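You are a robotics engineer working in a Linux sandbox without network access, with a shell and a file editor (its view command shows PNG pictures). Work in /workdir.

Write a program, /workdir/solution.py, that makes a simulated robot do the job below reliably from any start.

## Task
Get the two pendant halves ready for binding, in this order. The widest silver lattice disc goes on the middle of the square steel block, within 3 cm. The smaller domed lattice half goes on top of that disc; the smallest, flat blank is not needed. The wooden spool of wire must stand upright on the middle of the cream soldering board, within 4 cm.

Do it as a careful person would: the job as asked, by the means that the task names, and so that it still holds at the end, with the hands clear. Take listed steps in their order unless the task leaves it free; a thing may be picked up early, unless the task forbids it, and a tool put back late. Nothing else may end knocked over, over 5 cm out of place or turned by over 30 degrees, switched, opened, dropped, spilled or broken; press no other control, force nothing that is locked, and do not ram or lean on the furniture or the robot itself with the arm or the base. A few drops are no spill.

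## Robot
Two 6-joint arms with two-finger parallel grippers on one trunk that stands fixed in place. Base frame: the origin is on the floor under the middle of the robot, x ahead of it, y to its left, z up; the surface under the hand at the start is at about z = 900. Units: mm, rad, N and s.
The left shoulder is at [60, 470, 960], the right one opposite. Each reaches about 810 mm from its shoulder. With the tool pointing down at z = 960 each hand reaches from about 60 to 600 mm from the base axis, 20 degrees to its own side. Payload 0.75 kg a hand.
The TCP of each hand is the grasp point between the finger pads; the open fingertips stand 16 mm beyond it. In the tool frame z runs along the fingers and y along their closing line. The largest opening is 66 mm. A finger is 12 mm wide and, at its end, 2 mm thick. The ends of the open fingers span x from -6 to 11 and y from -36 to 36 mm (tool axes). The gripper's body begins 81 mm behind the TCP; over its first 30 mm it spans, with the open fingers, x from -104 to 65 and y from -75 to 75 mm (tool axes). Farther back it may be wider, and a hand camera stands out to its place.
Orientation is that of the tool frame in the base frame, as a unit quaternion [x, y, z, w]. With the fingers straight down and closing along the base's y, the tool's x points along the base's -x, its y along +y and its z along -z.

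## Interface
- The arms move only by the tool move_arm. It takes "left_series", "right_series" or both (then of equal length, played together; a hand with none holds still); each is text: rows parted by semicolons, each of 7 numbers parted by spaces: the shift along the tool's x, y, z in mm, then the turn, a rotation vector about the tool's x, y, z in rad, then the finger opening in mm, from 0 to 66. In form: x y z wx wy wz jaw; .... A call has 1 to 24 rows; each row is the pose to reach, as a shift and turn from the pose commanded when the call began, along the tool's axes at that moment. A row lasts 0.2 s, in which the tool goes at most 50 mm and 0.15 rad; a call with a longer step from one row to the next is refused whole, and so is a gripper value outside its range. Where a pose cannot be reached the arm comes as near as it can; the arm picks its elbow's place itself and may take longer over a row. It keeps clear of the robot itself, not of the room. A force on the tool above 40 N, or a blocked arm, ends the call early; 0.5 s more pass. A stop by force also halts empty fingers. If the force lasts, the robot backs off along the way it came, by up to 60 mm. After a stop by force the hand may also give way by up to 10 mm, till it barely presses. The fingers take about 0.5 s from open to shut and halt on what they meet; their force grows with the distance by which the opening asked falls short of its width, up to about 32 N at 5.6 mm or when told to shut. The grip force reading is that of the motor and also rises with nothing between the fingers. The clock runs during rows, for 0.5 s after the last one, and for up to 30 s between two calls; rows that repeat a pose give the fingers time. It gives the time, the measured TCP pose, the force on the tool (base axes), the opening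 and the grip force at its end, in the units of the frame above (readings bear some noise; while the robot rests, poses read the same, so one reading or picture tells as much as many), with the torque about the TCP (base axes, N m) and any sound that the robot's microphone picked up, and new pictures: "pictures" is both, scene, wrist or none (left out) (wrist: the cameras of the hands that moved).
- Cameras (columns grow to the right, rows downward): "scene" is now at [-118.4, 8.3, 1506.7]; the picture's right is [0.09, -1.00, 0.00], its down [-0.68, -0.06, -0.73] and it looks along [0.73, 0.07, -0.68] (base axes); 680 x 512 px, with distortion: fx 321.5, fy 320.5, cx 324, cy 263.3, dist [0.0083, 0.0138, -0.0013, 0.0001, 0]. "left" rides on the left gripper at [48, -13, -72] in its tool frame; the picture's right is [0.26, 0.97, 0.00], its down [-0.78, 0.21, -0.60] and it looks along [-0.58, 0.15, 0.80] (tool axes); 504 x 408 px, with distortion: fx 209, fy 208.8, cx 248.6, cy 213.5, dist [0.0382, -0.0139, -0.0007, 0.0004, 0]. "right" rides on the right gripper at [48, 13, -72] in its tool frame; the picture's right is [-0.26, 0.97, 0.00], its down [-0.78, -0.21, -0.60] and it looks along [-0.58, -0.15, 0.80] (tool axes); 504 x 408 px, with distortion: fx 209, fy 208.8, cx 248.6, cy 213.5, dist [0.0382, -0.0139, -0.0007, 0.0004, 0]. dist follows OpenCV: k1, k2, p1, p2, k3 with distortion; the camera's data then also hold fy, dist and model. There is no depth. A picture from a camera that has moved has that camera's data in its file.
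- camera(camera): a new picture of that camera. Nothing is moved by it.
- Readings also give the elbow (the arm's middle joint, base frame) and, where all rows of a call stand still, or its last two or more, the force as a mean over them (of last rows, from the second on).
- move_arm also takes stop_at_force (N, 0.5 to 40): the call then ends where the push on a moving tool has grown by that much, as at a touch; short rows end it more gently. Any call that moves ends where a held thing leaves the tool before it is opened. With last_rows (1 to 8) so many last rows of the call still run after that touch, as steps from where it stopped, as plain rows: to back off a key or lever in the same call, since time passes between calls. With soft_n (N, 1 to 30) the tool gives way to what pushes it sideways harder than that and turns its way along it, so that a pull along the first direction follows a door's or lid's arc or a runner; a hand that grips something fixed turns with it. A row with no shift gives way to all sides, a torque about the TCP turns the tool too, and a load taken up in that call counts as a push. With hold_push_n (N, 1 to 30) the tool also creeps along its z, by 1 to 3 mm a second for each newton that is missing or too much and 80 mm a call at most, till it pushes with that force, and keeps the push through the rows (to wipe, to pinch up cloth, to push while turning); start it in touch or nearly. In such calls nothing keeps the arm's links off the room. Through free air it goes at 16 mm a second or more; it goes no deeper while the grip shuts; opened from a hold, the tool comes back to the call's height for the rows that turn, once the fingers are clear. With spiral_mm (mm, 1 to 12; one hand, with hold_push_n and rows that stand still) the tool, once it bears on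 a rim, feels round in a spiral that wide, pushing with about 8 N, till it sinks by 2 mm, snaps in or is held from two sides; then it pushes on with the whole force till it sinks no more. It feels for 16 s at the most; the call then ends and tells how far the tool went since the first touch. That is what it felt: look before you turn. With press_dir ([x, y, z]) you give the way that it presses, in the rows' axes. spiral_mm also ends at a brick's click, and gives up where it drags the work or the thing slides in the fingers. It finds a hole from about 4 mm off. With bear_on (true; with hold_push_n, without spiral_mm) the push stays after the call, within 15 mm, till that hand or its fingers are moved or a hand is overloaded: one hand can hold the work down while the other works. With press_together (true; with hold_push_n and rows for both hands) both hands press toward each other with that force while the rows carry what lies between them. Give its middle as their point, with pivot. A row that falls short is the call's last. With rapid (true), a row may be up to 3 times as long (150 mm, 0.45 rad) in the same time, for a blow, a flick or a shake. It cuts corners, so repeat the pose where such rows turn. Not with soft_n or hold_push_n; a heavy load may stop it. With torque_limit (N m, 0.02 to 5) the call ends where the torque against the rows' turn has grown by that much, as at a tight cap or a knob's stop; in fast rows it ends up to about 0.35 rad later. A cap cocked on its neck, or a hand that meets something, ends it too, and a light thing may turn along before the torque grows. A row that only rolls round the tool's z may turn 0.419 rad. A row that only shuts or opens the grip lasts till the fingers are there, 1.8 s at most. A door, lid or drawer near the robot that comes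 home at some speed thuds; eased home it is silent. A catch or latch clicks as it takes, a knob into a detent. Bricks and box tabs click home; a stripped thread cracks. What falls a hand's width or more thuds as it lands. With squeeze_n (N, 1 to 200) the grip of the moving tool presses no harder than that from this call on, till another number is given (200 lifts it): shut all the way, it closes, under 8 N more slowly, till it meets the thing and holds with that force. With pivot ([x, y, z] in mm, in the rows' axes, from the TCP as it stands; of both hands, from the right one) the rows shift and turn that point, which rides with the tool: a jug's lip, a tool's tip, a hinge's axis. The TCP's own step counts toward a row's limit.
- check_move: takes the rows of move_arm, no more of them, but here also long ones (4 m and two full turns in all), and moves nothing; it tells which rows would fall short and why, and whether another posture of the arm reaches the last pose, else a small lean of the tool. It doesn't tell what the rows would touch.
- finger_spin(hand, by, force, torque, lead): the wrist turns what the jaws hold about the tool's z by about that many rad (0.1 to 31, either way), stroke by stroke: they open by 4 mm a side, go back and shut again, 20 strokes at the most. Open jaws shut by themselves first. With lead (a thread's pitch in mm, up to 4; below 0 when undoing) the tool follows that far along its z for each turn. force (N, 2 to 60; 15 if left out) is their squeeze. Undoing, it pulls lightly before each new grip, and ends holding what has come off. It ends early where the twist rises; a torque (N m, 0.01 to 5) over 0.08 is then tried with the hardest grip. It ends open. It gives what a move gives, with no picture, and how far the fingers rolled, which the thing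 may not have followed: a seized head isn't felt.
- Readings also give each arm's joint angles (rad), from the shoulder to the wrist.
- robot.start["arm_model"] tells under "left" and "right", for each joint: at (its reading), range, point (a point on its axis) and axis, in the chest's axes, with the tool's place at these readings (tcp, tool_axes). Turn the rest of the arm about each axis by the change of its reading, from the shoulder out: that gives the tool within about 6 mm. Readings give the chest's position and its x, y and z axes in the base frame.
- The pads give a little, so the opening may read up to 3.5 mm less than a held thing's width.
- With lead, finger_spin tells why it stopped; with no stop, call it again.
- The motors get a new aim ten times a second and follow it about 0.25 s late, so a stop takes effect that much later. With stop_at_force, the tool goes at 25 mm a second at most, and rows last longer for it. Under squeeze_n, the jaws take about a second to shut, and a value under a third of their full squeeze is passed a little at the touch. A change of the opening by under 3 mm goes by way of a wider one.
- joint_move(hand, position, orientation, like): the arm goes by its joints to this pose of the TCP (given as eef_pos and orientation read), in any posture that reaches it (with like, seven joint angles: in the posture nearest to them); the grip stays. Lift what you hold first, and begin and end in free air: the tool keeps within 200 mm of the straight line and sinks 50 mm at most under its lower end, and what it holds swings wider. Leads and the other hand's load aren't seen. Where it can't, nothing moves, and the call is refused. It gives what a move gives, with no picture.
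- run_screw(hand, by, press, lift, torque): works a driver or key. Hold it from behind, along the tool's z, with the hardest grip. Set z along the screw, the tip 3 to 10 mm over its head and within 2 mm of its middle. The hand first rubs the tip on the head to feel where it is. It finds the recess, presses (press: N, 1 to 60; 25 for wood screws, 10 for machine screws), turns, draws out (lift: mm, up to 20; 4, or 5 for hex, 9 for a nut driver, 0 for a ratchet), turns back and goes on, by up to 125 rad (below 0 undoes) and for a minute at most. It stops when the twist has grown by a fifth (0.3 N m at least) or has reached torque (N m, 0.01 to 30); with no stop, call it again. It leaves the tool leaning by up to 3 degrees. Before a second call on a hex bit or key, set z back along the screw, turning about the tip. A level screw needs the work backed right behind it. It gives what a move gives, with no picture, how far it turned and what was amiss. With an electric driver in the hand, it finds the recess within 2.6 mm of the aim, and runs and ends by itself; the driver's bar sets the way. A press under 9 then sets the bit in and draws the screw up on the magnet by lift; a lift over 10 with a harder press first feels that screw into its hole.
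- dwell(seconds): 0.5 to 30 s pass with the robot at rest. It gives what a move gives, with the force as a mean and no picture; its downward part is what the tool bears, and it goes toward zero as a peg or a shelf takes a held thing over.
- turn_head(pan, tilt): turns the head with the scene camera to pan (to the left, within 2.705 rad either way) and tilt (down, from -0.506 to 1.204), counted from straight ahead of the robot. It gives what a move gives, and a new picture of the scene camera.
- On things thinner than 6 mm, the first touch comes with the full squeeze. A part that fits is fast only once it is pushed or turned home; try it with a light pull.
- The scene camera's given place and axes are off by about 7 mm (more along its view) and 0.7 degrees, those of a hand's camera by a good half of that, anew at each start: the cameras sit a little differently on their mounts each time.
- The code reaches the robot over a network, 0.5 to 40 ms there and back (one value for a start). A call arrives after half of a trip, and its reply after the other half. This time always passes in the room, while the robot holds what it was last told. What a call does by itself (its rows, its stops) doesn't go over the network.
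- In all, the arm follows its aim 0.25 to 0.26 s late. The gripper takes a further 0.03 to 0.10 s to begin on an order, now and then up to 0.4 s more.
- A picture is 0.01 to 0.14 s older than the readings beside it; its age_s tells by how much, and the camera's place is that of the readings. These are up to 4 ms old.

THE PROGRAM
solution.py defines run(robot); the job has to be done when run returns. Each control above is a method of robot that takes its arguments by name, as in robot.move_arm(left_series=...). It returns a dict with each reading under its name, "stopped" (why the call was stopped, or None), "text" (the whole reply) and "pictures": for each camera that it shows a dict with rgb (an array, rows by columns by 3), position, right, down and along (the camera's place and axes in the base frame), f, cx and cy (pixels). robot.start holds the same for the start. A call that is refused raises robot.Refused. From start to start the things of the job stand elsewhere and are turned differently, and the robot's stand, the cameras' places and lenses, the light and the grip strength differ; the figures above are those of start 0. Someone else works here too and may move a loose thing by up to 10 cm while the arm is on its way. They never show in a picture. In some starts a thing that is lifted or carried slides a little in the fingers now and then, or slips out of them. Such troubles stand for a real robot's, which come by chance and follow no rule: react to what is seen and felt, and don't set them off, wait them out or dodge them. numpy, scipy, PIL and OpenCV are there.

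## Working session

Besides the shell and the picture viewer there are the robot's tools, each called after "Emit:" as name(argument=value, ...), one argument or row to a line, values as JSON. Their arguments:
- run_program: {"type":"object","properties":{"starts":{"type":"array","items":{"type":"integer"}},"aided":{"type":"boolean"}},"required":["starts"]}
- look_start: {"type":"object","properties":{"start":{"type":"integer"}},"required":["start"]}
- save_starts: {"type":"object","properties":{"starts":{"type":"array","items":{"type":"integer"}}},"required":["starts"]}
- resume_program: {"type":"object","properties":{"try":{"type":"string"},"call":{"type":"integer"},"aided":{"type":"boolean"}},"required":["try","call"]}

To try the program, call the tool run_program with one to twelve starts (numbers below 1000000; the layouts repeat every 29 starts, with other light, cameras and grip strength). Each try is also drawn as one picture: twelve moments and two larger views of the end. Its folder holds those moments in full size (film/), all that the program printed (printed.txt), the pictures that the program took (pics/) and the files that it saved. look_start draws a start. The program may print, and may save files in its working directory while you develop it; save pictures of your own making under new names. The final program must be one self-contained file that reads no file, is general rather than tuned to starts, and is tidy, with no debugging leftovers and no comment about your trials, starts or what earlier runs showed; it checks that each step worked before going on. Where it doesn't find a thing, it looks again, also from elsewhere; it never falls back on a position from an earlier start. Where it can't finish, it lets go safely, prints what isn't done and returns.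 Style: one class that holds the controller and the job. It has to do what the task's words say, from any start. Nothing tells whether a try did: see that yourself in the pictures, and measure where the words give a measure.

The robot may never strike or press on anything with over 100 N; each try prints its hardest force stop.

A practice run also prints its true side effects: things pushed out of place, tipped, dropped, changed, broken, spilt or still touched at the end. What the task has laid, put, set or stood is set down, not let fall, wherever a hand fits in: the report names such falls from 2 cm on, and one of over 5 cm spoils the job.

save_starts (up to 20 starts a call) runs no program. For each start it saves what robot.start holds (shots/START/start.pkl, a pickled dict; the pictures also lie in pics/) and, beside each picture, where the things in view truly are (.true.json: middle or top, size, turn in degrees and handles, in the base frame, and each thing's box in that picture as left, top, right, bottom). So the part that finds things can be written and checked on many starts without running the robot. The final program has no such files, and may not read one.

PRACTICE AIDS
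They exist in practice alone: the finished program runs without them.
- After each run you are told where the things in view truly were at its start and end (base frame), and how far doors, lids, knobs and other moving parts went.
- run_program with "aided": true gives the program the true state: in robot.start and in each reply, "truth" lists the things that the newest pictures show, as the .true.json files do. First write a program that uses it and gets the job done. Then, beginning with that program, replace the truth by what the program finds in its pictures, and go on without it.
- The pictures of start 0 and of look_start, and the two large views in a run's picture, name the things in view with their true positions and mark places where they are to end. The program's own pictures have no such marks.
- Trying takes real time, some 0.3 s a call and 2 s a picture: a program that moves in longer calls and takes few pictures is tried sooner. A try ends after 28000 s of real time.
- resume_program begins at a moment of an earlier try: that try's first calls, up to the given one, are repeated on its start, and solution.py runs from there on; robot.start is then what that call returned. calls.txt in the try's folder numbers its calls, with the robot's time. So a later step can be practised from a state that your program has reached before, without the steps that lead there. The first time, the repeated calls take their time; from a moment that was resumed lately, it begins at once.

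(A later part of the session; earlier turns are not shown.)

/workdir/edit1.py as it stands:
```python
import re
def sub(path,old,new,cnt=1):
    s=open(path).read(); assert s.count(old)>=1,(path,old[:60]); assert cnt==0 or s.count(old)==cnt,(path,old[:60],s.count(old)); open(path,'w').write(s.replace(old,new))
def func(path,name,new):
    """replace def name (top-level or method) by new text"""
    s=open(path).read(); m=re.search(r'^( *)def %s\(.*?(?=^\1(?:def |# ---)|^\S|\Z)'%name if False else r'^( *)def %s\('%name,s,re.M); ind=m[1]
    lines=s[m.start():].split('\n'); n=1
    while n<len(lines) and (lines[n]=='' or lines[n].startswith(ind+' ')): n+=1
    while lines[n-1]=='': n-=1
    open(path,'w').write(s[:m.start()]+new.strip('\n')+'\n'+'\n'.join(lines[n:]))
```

```bash
cd /workdir && cat src/10_geometry.py src/15_fingers.py src/18_outline.py src/20_rim.py src/22_slab.py
```

```text
# ---------------------------------------------------------------- geometry

def turn(vector):
    return cv2.Rodrigues(np.asarray(vector, float))[0]


def turn_vector(matrix):
    return Rotation.from_matrix(matrix).as_rotvec()


def length(vector):
    return float(np.linalg.norm(vector))


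def at_height(point, z):
    return np.array([point[0], point[1], z], float)


def ahead(heading):
    return np.array([np.cos(heading), np.sin(heading), 0.0])


def attitude(heading, lean, roll=0.0):
    """Tool axes with the fingers leaning from straight down toward the heading."""
    return turn(UP * heading) @ turn([roll, 0, 0]) @ turn([0, -lean, 0]) @ np.diag([-1.0, 1.0, -1.0])


def steps(poses, stride, twist):
    """The way through the poses, cut into steps no longer than stride (mm) and twist (rad)."""
    cut = []
    for (a, a_axes), (b, b_axes) in zip(poses[:-1], poses[1:]):
        swing = turn_vector(b_axes @ a_axes.T)
        count = int(np.ceil(max(length(b - a) / stride, length(swing) / twist, 1)))
        cut += [(a + (b - a) * k / count, turn(swing * k / count) @ a_axes) for k in range(1, count + 1)]
    return cut


def nearest(poses, pose):
    return int(np.argmin([length(place - pose[0]) + 150 * length(axes - pose[1]) for place, axes in poses]))


def level_grid(centre, half, step, z):
    """Points of a level rectangle; rows run along x and columns along y."""
    hx, hy = np.broadcast_to(half, 2)
    x, y = np.meshgrid(centre[0] + np.arange(-hx, hx + 1e-6, step),
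                       centre[1] + np.arange(-hy, hy + 1e-6, step), indexing="ij")
    return np.stack([x, y, np.full_like(x, z)], -1)


def circle(count):
    angle = np.linspace(0, 2 * np.pi, count, endpoint=False)
    return np.c_[np.cos(angle), np.sin(angle), np.zeros(count)]


# ----------------------------------------------------------------- cameras

def make_view(picture):
    axes = np.array([picture["right"], picture["down"], picture["along"]], float).T
    return SimpleNamespace(
        rgb=np.asarray(picture["rgb"], np.float32),
        lens=np.array([[picture["f"], 0, picture["cx"]],
                       [0, picture.get("fy", picture["f"]), picture["cy"]], [0, 0, 1.0]]),
        dist=np.array(picture.get("dist", np.zeros(5)), float),
        axes=Rotation.from_matrix(axes).as_matrix(),
        eye=np.array(picture["position"], float))


def project(view, points):
    """Pixels of base-frame points; those far outside the field of view land far off the picture."""
    local = (np.asarray(points, float) - view.eye) @ view.axes
    depth = np.maximum(local[..., 2], 1e-3)
    x, y = local[..., 0] / depth, local[..., 1] / depth
    r2 = x * x + y * y
    k1, k2, p1, p2, k3 = view.dist
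    gain = 1 + r2 * (k1 + r2 * (k2 + r2 * k3))
    u = view.lens[0, 0] * (x * gain + 2 * p1 * x * y + p2 * (r2 + 2 * x * x)) + view.lens[0, 2]
    v = view.lens[1, 1] * (y * gain + p1 * (r2 + 2 * y * y) + 2 * p2 * x * y) + view.lens[1, 2]
    return np.where((r2 < 3.2)[..., None], np.stack([u, v], -1), -1e4)


def along_sight(view, point, z):
    """The point at this height that the camera sees in line with the given one."""
    return view.eye + (point - view.eye) * (z - view.eye[2]) / (point[2] - view.eye[2])


def pick_pixels(image, pixels):
    pixels = pixels.astype(np.float32)
    return cv2.remap(image, pixels[..., 0], pixels[..., 1], cv2.INTER_LINEAR, borderMode=cv2.BORDER_CONSTANT)


def sample(view, image, points):
    return pick_pixels(image, project(view, points))


def blur(image, sigma):
    return cv2.GaussianBlur(image, (0, 0), sigma)


def greyness(rgb):
    """About 0.45 on the red bench and 1 on metal."""
    return (0.5 * (rgb[..., 1] + rgb[..., 2]) + 2) / (rgb[..., 0] + 4)


# -------------------------------------------------------------- fingertips

def find_fingertip(view, outline):
    """Pixel of a finger's near corner, and the contrast of its outline; view and outline are in the tool frame."""
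    corners = project(view, outline)
    inside = corners.mean(0)
    bright = blur(np.log(view.rgb.max(-1) + 25), 0.7)
    shifts = level_grid([0, 0], 30, 0.5, 0)[..., :2]
    edges = []
    for a, b in zip(corners[:-1], corners[1:]):
        normal = np.array([b[1] - a[1], a[0] - b[0]]) / length(b - a)
        normal *= 1.2 * np.sign(normal @ (a - inside))
        steps = [pick_pixels(bright, shifts + point + normal) - pick_pixels(bright, shifts + point - normal)
                 for point in np.linspace(a, b, 14)[1:-1]]
        edges.append(np.sqrt(np.maximum(steps, 0)).mean(0))
    score = np.mean(edges, 0) + np.min(edges, 0)
    i, j = np.unravel_index(score.argmax(), score.shape)
    return corners[1] + shifts[i, j], float(np.min(edges, 0)[i, j])


def calibrate_mount(view, gap):
    """Camera pose in the tool frame that puts the fingertips where the picture shows them, or None."""
    outlines = [(FINGER_OUTLINE + [0, gap / 2, 0]) * [1, side, 1] for side in (-1, 1)]
    pixels, contrasts = zip(*(find_fingertip(view, outline) for outline in outlines))
    corners = [outline[1] for outline in outlines]
    sight = (TIP - view.eye) / length(TIP - view.eye)

    def moved(change):
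        return SimpleNamespace(eye=view.eye + change[:3], axes=turn(sight * change[3]) @ view.axes,
                               lens=view.lens, dist=view.dist, contrast=min(contrasts))

    change = least_squares(lambda trial: (project(moved(trial), corners) - pixels).ravel(), np.zeros(4)).x
    if min(contrasts) < 0.3 or length(change[:3]) > 16 or abs(change[3]) > 0.04:
        return None
    return moved(change)


# ---------------------------------------------------------------- outlines

def make_search(view, centre, half, step, margin):
    """A level grid of places, and a probe that averages an image over points around each of them."""
    places = level_grid(centre, half, step, centre[2])
    rows, columns = places.shape[:2]
    margin = step * np.ceil(margin / step + 1)
    levels = {}

    def probe(image, points):
        total = np.zeros((rows, columns), np.float32)
        for x, y, z in points:
            key = id(image), round(z)
            if key not in levels:
                levels[key] = sample(view, image, level_grid(centre, np.add(half, margin), step, centre[2] + key[1]))
            i, j = round((margin + x) / step), round((margin + y) / step)
            total += levels[key][i:i + rows, j:j + columns]
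        return total / len(points)

    return places, probe


def peaks(score, places, count=1, apart=30.0):
    """The best (score, place) pairs, some way apart."""
    score, found = score.copy(), []
    for _ in range(count):
        index = np.unravel_index(score.argmax(), score.shape)
        found.append((float(score[index]), places[index]))
        score[np.linalg.norm(places - places[index], axis=-1) < apart] = -np.inf
    return found


def fit_outline(view, image, shape, pose, spreads, reaches, order, clear):
    """Shift, tilt and turn a shape (points and tangents) onto the steps (order 1) or ridges (order 2) near it.

    The pose is x, y, z, two tilts and the yaw; spreads tell how far each may be from the one given.
    """
    points, tangents = shape
    first = pose = np.array(pose, float)

    def pixels_at(trial, model=points):
        return project(view, trial[:3] + model @ (turn([trial[3], trial[4], 0]) @ turn(UP * trial[5])).T)

    for reach in reaches:
        pixels = pixels_at(pose)
        along = pixels_at(pose, points + tangents) - pixels
        normals = np.c_[-along[:, 1], along[:, 0]] / (np.linalg.norm(along, axis=1)[:, None] + 1e-9)
        inside = np.all((pixels > reach + 2) & (pixels < np.array(image.shape[1::-1]) - reach - 3), axis=1)
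        offsets = np.arange(-reach - 4, reach + 4.01, 0.2)
        profile = pick_pixels(image, pixels[:, None] + normals[:, None] * offsets[None, :, None])
        edge = -ndimage.gaussian_filter(profile, (0.6, 5.0), order=(0, order), mode="nearest")[:, 20:-20]
        found = pixels + normals * offsets[20:-20][edge.argmax(1)][:, None]
        weight = np.clip(edge.max(1) * 5 ** order / clear, 0, 1) * inside

        def misses(trial):
            return np.clip(((pixels_at(trial) - found) * normals).sum(1), -99, 99)

        pose = least_squares(lambda trial: np.r_[misses(trial) * weight, (trial - first) / spreads], pose,
                             loss=forgiving(len(points), reach / 5), x_scale=[1, 1, 1, 0.03, 0.03, 0.03],
                             max_nfev=15).x
    seen = float(np.mean((np.abs(misses(pose)) < 0.3 * reaches[-1]) & (weight > 0.5)))
    return SimpleNamespace(centre=pose[:3], tilt=pose[3:5], yaw=pose[5], seen=seen)


def forgiving(count, scale):
    """A loss that lets the first count residuals be outliers and keeps the others quadratic."""
    def loss(squares):
        softness = np.where(np.arange(len(squares)) < count, scale ** 2, 1e6)
        ratio = 1 + squares / softness
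        return np.array([softness * np.log(ratio), 1 / ratio, np.zeros(len(squares))])
    return loss


def ring(radius, z=0.0, count=96):
    return radius * circle(count) + z * UP, np.cross(UP, circle(count)) / 10


# ---------------------------------------------------------- lattice pieces

def wire_images(view, guess, half):
    """For each ground, the likelier first, two images in which silver wire stands out: to search in and to fit to."""
    ground = float(np.percentile(greyness(sample(view, view.rgb, level_grid(guess, max(half, 25), 3, guess[2]))), 30))
    grey = blur(view.rgb.mean(-1), 0.5)
    contrast = np.abs(grey - cv2.medianBlur(grey.astype(np.uint8), 11))
    images = {"bench": (np.minimum(greyness(blur(view.rgb, 0.6)), 1.0),
                        view.rgb[..., 1:].mean(-1) - (ground if ground < 0.75 else 0.45) * view.rgb[..., 0]),
              "slab": (np.minimum(contrast / 25, 1.0), np.minimum(contrast, 40))}
    return dict(sorted(images.items(), reverse=ground >= 0.75))


def find_rim(view, guess, half, tilts, tilt_spread=0.1, rise=14.0, but=(), upturned=False):
    """Centre and tilt of the lattice rim that shows best near the guess, and the share of it that is seen."""
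    images = wire_images(view, guess, half)
    places, probe = make_search(view, guess, half, 1.0, 28)
    barred = sum(np.linalg.norm((places - place)[..., :2], axis=-1) < 15 for place in but)
    sight = at_height(guess - view.eye, 0)
    hidden = (circle(96) @ sight > 0.2 * length(sight)) & upturned
    fits = []
    for tilt, (ground, (coarse, fine)) in product(tilts, images.items()):
        rim, best = circle(96)[~hidden][::2] @ turn([*tilt, 0]).T, []
        for z in np.arange(-rise, rise + 1, 2.0):
            on, outside, inside = (probe(coarse, (RIM_RADIUS + offset) * rim + z * UP) for offset in (0, 3, -3))
            best += peaks(on - 0.85 * outside - 0.15 * inside - barred, places + z * UP)
        centre = max(best, key=lambda peak: peak[0])[1]
        fit = fit_outline(view, fine, [part[~hidden] for part in ring(RIM_RADIUS)], [*centre, *tilt, 0],
                          [50, 50, 50, tilt_spread, tilt_spread, 1e-3], (4, 3, 2, 2), 2, 2.0)
        if ground == "bench":
            fit.seen *= np.mean(sample(view, grey_image(view), (fit.centre + (RIM_RADIUS + 3) * rim)[None]) < 0.2)
        fits.append(fit)
        if fit.seen > (0.85 if upturned else 0.7):
            break
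    return SimpleNamespace(**vars(max(fits, key=lambda fit: fit.seen)), view=view, images=images)


def bowl_depth(steep, slant):
    """Depth of a lattice below its rim at which two views of it agree best, and how well they do."""
    flat = level_grid([0, 0], 20, 0.4, 0)
    share = (flat ** 2).sum(-1) / RIM_RADIUS ** 2
    tilt = turn([*slant.tilt, 0])
    found = []
    for ground, depth in product(steep.images, np.arange(-14, 10.1, 0.25)):
        surface = (flat - UP * (depth * (1 - share))[..., None]) @ tilt.T
        patterns = []
        for rim in (steep, slant):
            patch = sample(rim.view, rim.images[ground][1], rim.centre + surface)
            detail = blur(patch, 1.2) - blur(patch, 6)
            patterns.append((detail / np.sqrt(blur(detail ** 2, 10) + 1))[share < 0.6])
        found.append((np.nan_to_num(np.corrcoef(*patterns)[0, 1]), depth))
    return max(found)[::-1]


# --------------------------------------------------------- block and board

def grey_image(view):
    """About 0.4 on grey or cream, -0.4 on the red bench and 0 where it is too dark to tell."""
    rgb = blur(view.rgb, 0.6)
    return np.clip(np.log(greyness(rgb) / 0.68), -0.5, 0.4) * np.clip((rgb.max(-1) - 15) / 30, 0, 1)


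def slab_shape(name, yaw, eye, count):
    """The outline of a slab from an eye's place relative to it. The block's sides mirror the bench."""
    side, height = SLABS[name]
    points, tangents = [], []
    for outward in circle(4):
        faces_eye = (turn(UP * yaw) @ outward) @ eye > side / 2
        drop = height if name == "board" and faces_eye else 0.0
        along = np.cross(UP, outward)
        points += [side * (outward / 2 + share * along) - drop * UP for share in np.linspace(-0.44, 0.44, count)]
        tangents += [along] * count
    return np.array(points), np.array(tangents)


def find_slab(view, name, guess, half, near):
    """The middle of a slab's top and its yaw. Only a near view tells its height too."""
    image = grey_image(view)
    if near and name == "board":    # it may overhang the grey floor, from which only its brightness tells it
        green = blur(view.rgb[..., 1], 0.6) + 15
        bench = np.median(green[image <= np.percentile(image, 10)])
        image = (image + np.clip(np.log(green / (1.4 * bench)), -0.4, 0.5)) / 2
    places, probe = make_search(view, guess, half, 2.5, SLABS[name][0] * 0.75 + 8)
    best = (-np.inf, guess, 0.0)
    for yaw in np.arange(0, np.pi / 2, np.pi / 30):
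        points, tangents = (part @ turn(UP * yaw).T for part in slab_shape(name, yaw, view.eye - guess, 8))
        outward = np.cross(tangents, UP) * np.resize([4.0, 8.0], len(points))[:, None]
        for rise in (-12, -8, -4, 0, 4, 8, 12) if near else (-25, 0, 25):
            score = probe(image, points - outward + rise * UP) - probe(image, points + outward + rise * UP)
            index = np.unravel_index(score.argmax(), score.shape)
            if score[index] > best[0]:
                best = (score[index], places[index] + rise * UP, yaw)
    score, centre, yaw = best
    spreads, reaches = ([20, 20, 8, 0.02, 0.02, 1], (12, 8, 5, 5)) if near else ([50, 50, 50, 1e-3, 1e-3, 1], (4, 3))
    slab = fit_outline(view, image, slab_shape(name, yaw, view.eye - centre, 24), [*centre, 0, 0, yaw],
                       spreads, reaches, 1, 0.07)
    if not near:
        slab.centre = along_sight(view, slab.centre, guess[2])
    slab.side, slab.score = SLABS[name][0], score
    return slab
```

```bash
cd /workdir && cat src/24_spool.py src/30_scene.py
```

```text
# ------------------------------------------------------------------- spool

def log_colours(view):
    """Redness, yellowness and brightness, as logarithms so that a colour cast only offsets them."""
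    red, green, blue = np.moveaxis(np.log(blur(view.rgb, 0.6) + 12), -1, 0)
    return red - green, green - blue, (red + green) / 2


def standing_marks(toward):
    """Points, from the foot, at which a standing spool shows a wooden round with a hole, over grey wire."""
    top, across = SPOOL_HEIGHT * UP, np.cross(UP, toward)
    wire = np.array([12 * toward + side * across + z * UP for side in (-8, 0, 8) for z in (14, 24, 34)])
    return SimpleNamespace(wood=top + 10 * circle(12), around=top + 26 * circle(24), dark=top[None], wire=wire,
                           across=across, axis=UP, middle=top / 2)


def lying_marks(axis):
    """Points, from the ground under its middle, at which a lying spool shows two lit rims with wire between."""
    middle, across, rim = SPOOL_RADIUS * UP, np.cross(UP, axis), (SPOOL_HEIGHT - FLANGE) / 2
    arc = np.array([np.sin(angle) * across + np.cos(angle) * UP for angle in np.linspace(-0.55, 0.55, 6)])
    wood = middle + np.vstack([shift * axis + SPOOL_RADIUS * arc for shift in (-rim, rim)])
    wire = middle + np.vstack([shift * axis + (SPOOL_RADIUS - 3) * arc for shift in (-10, 0, 10)])
    around = middle + np.vstack([np.linspace(-rim * axis, rim * axis, 12) + side * across for side in (-27, 27)])
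    return SimpleNamespace(wood=wood, around=around, dark=wire, wire=wire, across=across, axis=axis, middle=middle)


def search_spool(view, guess, half, lying, rises=(0.0,), count=1):
    """The best (score, foot, marks) for the spool; clear ones score over 1.5."""
    redness, yellowness, brightness = log_colours(view)
    glint = blur(np.abs(brightness - blur(brightness, 5 * view.lens[0, 0] / length(view.eye - guess))), 1.0)
    places, probe = make_search(view, guess, half, 2.0, 50)
    toward = at_height(view.eye - guess, 0) / length((view.eye - guess)[:2])
    shapes = [lying_marks(axis) for axis in circle(36)[:18]] if lying else [standing_marks(toward)]

    def hue(points):
        return probe(redness, points) + 1j * probe(yellowness, points)

    found = []
    for marks, rise in product(shapes, rises):
        wood, around, dark, wire = (points + rise * UP for points in (marks.wood, marks.around, marks.dark, marks.wire))
        quarters = np.array([hue(part) for part in np.split(wood, 4)])
        face, body = quarters.mean(0), hue(wire)
        unlike = np.sort([np.abs(hue(part) - face) for part in np.split(around, 8)], 0)
        beside = np.minimum(*(probe(glint, wire + side * 34 * marks.across) for side in (-1, 1)))
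        signs = [2.2 - np.abs(quarters - WOOD_HUE).max(0) / 0.13,
                 unlike[1:4].mean(0) / 0.1,
                 (face - body).imag / 0.07,
                 2.5 - np.abs(body) / 0.2,
                 (probe(glint, wire) - beside) / 0.09,
                 (probe(brightness, wood) - probe(brightness, dark)) / 0.15]
        score = np.min(signs, 0) + 0.25 * np.minimum(signs, 2.0).mean(0)
        found += [(*peak, marks) for peak in peaks(score, places + rise * UP, count)]
    best = []
    for option in sorted(found, key=lambda option: -option[0]):
        if all(length(option[1] - other[1]) > 30 for other in best):
            best.append(option)
    return best[:count]


def find_spool(view, guess, half, lying=False):
    """The spool's foot, from its flanges' outlines in a near view, and the axis to the end that faces the eye."""
    score, foot, marks = search_spool(view, guess, half, lying, (-16, -8, 0, 8, 16))[0]
    redness, yellowness, brightness = log_colours(view)
    face = [sample(view, image, (foot + marks.wood)[None]).mean() for image in (redness, yellowness)]
    wood = -np.minimum(np.hypot(redness - face[0], 2 * np.minimum(yellowness - face[1], 0)), 0.4)
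    sight = view.eye - foot - marks.middle
    axis = marks.axis * np.sign(marks.axis @ sight)
    frame = np.array([marks.across, np.cross(axis, marks.across), axis])
    rim, tangents = (part @ frame for part in ring(SPOOL_RADIUS, 0, 64))
    near, end = rim @ sight > 0, axis * SPOOL_HEIGHT / 2
    shape = (marks.middle + np.vstack([rim + end - np.outer(near, FLANGE * axis), rim[near] - end]),
             np.vstack([tangents, tangents[near]]))
    spool = fit_outline(view, wood, shape, [*foot, 0, 0, 0], [20, 20, 20, 0.02, 0.02, 0.2 if lying else 1e-3],
                        (8, 6, 4, 3), 1, 0.02)
    frame = frame @ turn(UP * spool.yaw).T
    end = sample(view, brightness, spool.centre + marks.middle + level_grid([0, 0], 9, 1.0, SPOOL_HEIGHT / 2) @ frame)
    spool.score, spool.axis = score, frame[2]
    spool.hole = np.median(end) - blur(end, 1.2)[5:-5, 5:-5].min() > 0.6
    spool.real = score > 1.1 and spool.seen > 0.45 and abs(spool.centre[2] - guess[2]) < 22
    return spool


# --------------------------------------------------------------- the scene

def covered(view, things):
    """The pixels in which these things show."""
    mask = np.zeros(view.rgb.shape[:2], np.uint8)
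    for x, y, radius, top in (post for thing in things for post in thing.posts):
        corners = np.vstack([ring(radius + 4, z, 12)[0] for z in (BENCH, top)]) + [x, y, 0]
        cv2.fillConvexPoly(mask, cv2.convexHull(project(view, corners).round().astype(np.int32)), 1)
    return mask > 0


def sectors(probe, image, radius):
    return np.sort([probe(image, part) for part in np.split(radius * circle(24), 8)], 0)


def lattices_on_bench(view, known):
    """The (score, foot) of small grey rounds that lie free on the bench; clear ones score over 1."""
    grey = grey_image(view)
    grey[known] = np.median(sample(view, grey, level_grid(MIDDLE, EXTENT, 10.0, BENCH)))
    places, probe = make_search(view, MIDDLE + 3 * UP, EXTENT, 2.0, 40)
    around = sectors(probe, grey, 27)[4:].mean(0) / 2 + sectors(probe, grey, 39)[4:].mean(0) / 2
    return peaks((sectors(probe, grey, 13)[:4].mean(0) - around) / 0.3, places - 3 * UP, 6)


def lattices_on_slab(view, slab, known):
    """The (score, foot) of small patterned rounds on a slab's plain top; clear ones score over 1."""
    places = level_grid(slab.centre, 0.75 * slab.side, 2.0, slab.centre[2])
    top = ((inset(slab, places) > 9) & (sample(view, np.float32(known), places) == 0)).astype(np.float32)
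    brightness = sample(view, log_colours(view)[2], places)
    pattern = np.abs(brightness - blur(brightness * top, 2.5) / (blur(top, 2.5) + 1e-6))
    round_patch = np.float32(np.linalg.norm(level_grid([0, 0], 20, 2.0, 0), axis=-1) <= 20)
    score = cv2.filter2D(np.minimum(pattern, 0.12) * top, -1, round_patch / round_patch.sum()) / 0.035
    return peaks(score, places, 2, 36.0)


def other_things(scene, wanted):
    """Posts as tall as the picture allows, wherever it shows something that is not bench, known or wanted.

    Only slender shapes can be tall, and those get a wide berth.
    """
    view, known = scene.view, scene.known | covered(scene.view, [wanted])
    redness = blur(log_colours(view)[0], 0.8)
    thing = ((ndimage.grey_closing(blur(redness, 2), 51) - redness > 0.22) & ~known).astype(np.uint8)
    thing = ndimage.grey_opening(thing, 3)
    slender = thing & ~ndimage.maximum_filter(ndimage.minimum_filter(thing, 25), 55)
    feet = level_grid(MIDDLE, np.add(EXTENT, (0, 200)), 10.0, BENCH)
    layers = [sample(view, thing if z < LOW else slender, feet + z * UP) for z in range(5, 180, 10)]
    heights = 10.0 * np.cumprod(layers, 0).sum(0)
    return np.dstack([feet[..., :2], np.where(heights > 2 * LOW, BERTH, 5.0), BENCH + heights])[heights > 0]


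def shine(view, foot):
    """How brightly a lattice piece mirrors the lamp: the shallow disc does so least and the flat blank most."""
    patch = sample(view, view.rgb, level_grid(foot, 11, 2.0, foot[2] + 3))
    return float(np.log(patch.mean() + 1) + 4 * np.log(greyness(patch)).mean())


def spools_in_scene(view, slabs):
    """What may be the spool. Hand tools look much like a lying one, so that is never clear from afar."""
    spools = []
    for lying, height in ((False, SPOOL_HEIGHT), (True, 2 * SPOOL_RADIUS)):
        for score, foot, marks in search_spool(view, MIDDLE, EXTENT, lying, count=3):
            for slab in slabs:
                raised = along_sight(view, foot + height * UP, slab.centre[2] + height)
                if inset(slab, raised) > 0:
                    foot = raised - height * UP
            posts = np.vstack([round_post(foot + end * lying * marks.axis, SPOOL_RADIUS, height) for end in (-12, 12)])
            if score > 1.0:
                spools.append(SimpleNamespace(kind=None, foot=foot, lying=lying, axis=marks.axis, posts=posts,
                                              clear=score > 1.5 and not lying, rank=-score))
    return spools


def read_scene(view):
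    """What the head's camera shows: the slabs, and what may be the spool or a lattice piece."""
    slabs = {name: find_slab(view, name, MIDDLE + height * UP, EXTENT, False) for name, (_, height) in SLABS.items()}
    for slab in slabs.values():
        slab.posts = slab_posts(slab)
    spools = spools_in_scene(view, slabs.values())
    behind_spool = covered(view, [spool for spool in spools if spool.clear])
    known = behind_spool | covered(view, slabs.values())
    found = lattices_on_bench(view, known)
    for slab in slabs.values():
        found += lattices_on_slab(view, slab, behind_spool)
    lattices = [SimpleNamespace(kind=None, foot=foot, lying=False, clear=score > 1,
                                rank=shine(view, foot) + max(length(foot[:2]) - 650, 0) / 150,
                                posts=round_post(foot, RIM_RADIUS + 1, HEIGHTS["dome"]))
                for score, foot in found if score > 0.6]
    known |= covered(view, [lattice for lattice in lattices if lattice.clear])
    return SimpleNamespace(view=view, slabs=slabs, spools=spools, lattices=lattices, known=known)
```

```bash
cd /workdir && python3 - <<'EOF'
from edit1 import *
sub('src/15_fingers.py','        steps = [pick_pixels','        jumps = [pick_pixels')
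sub('src/15_fingers.py','np.maximum(steps, 0)','np.maximum(jumps, 0)')
EOF
bash build.sh dev2.py
```

```text
unused ['NAMES'] long []
missing attrs [] unused methods []
```

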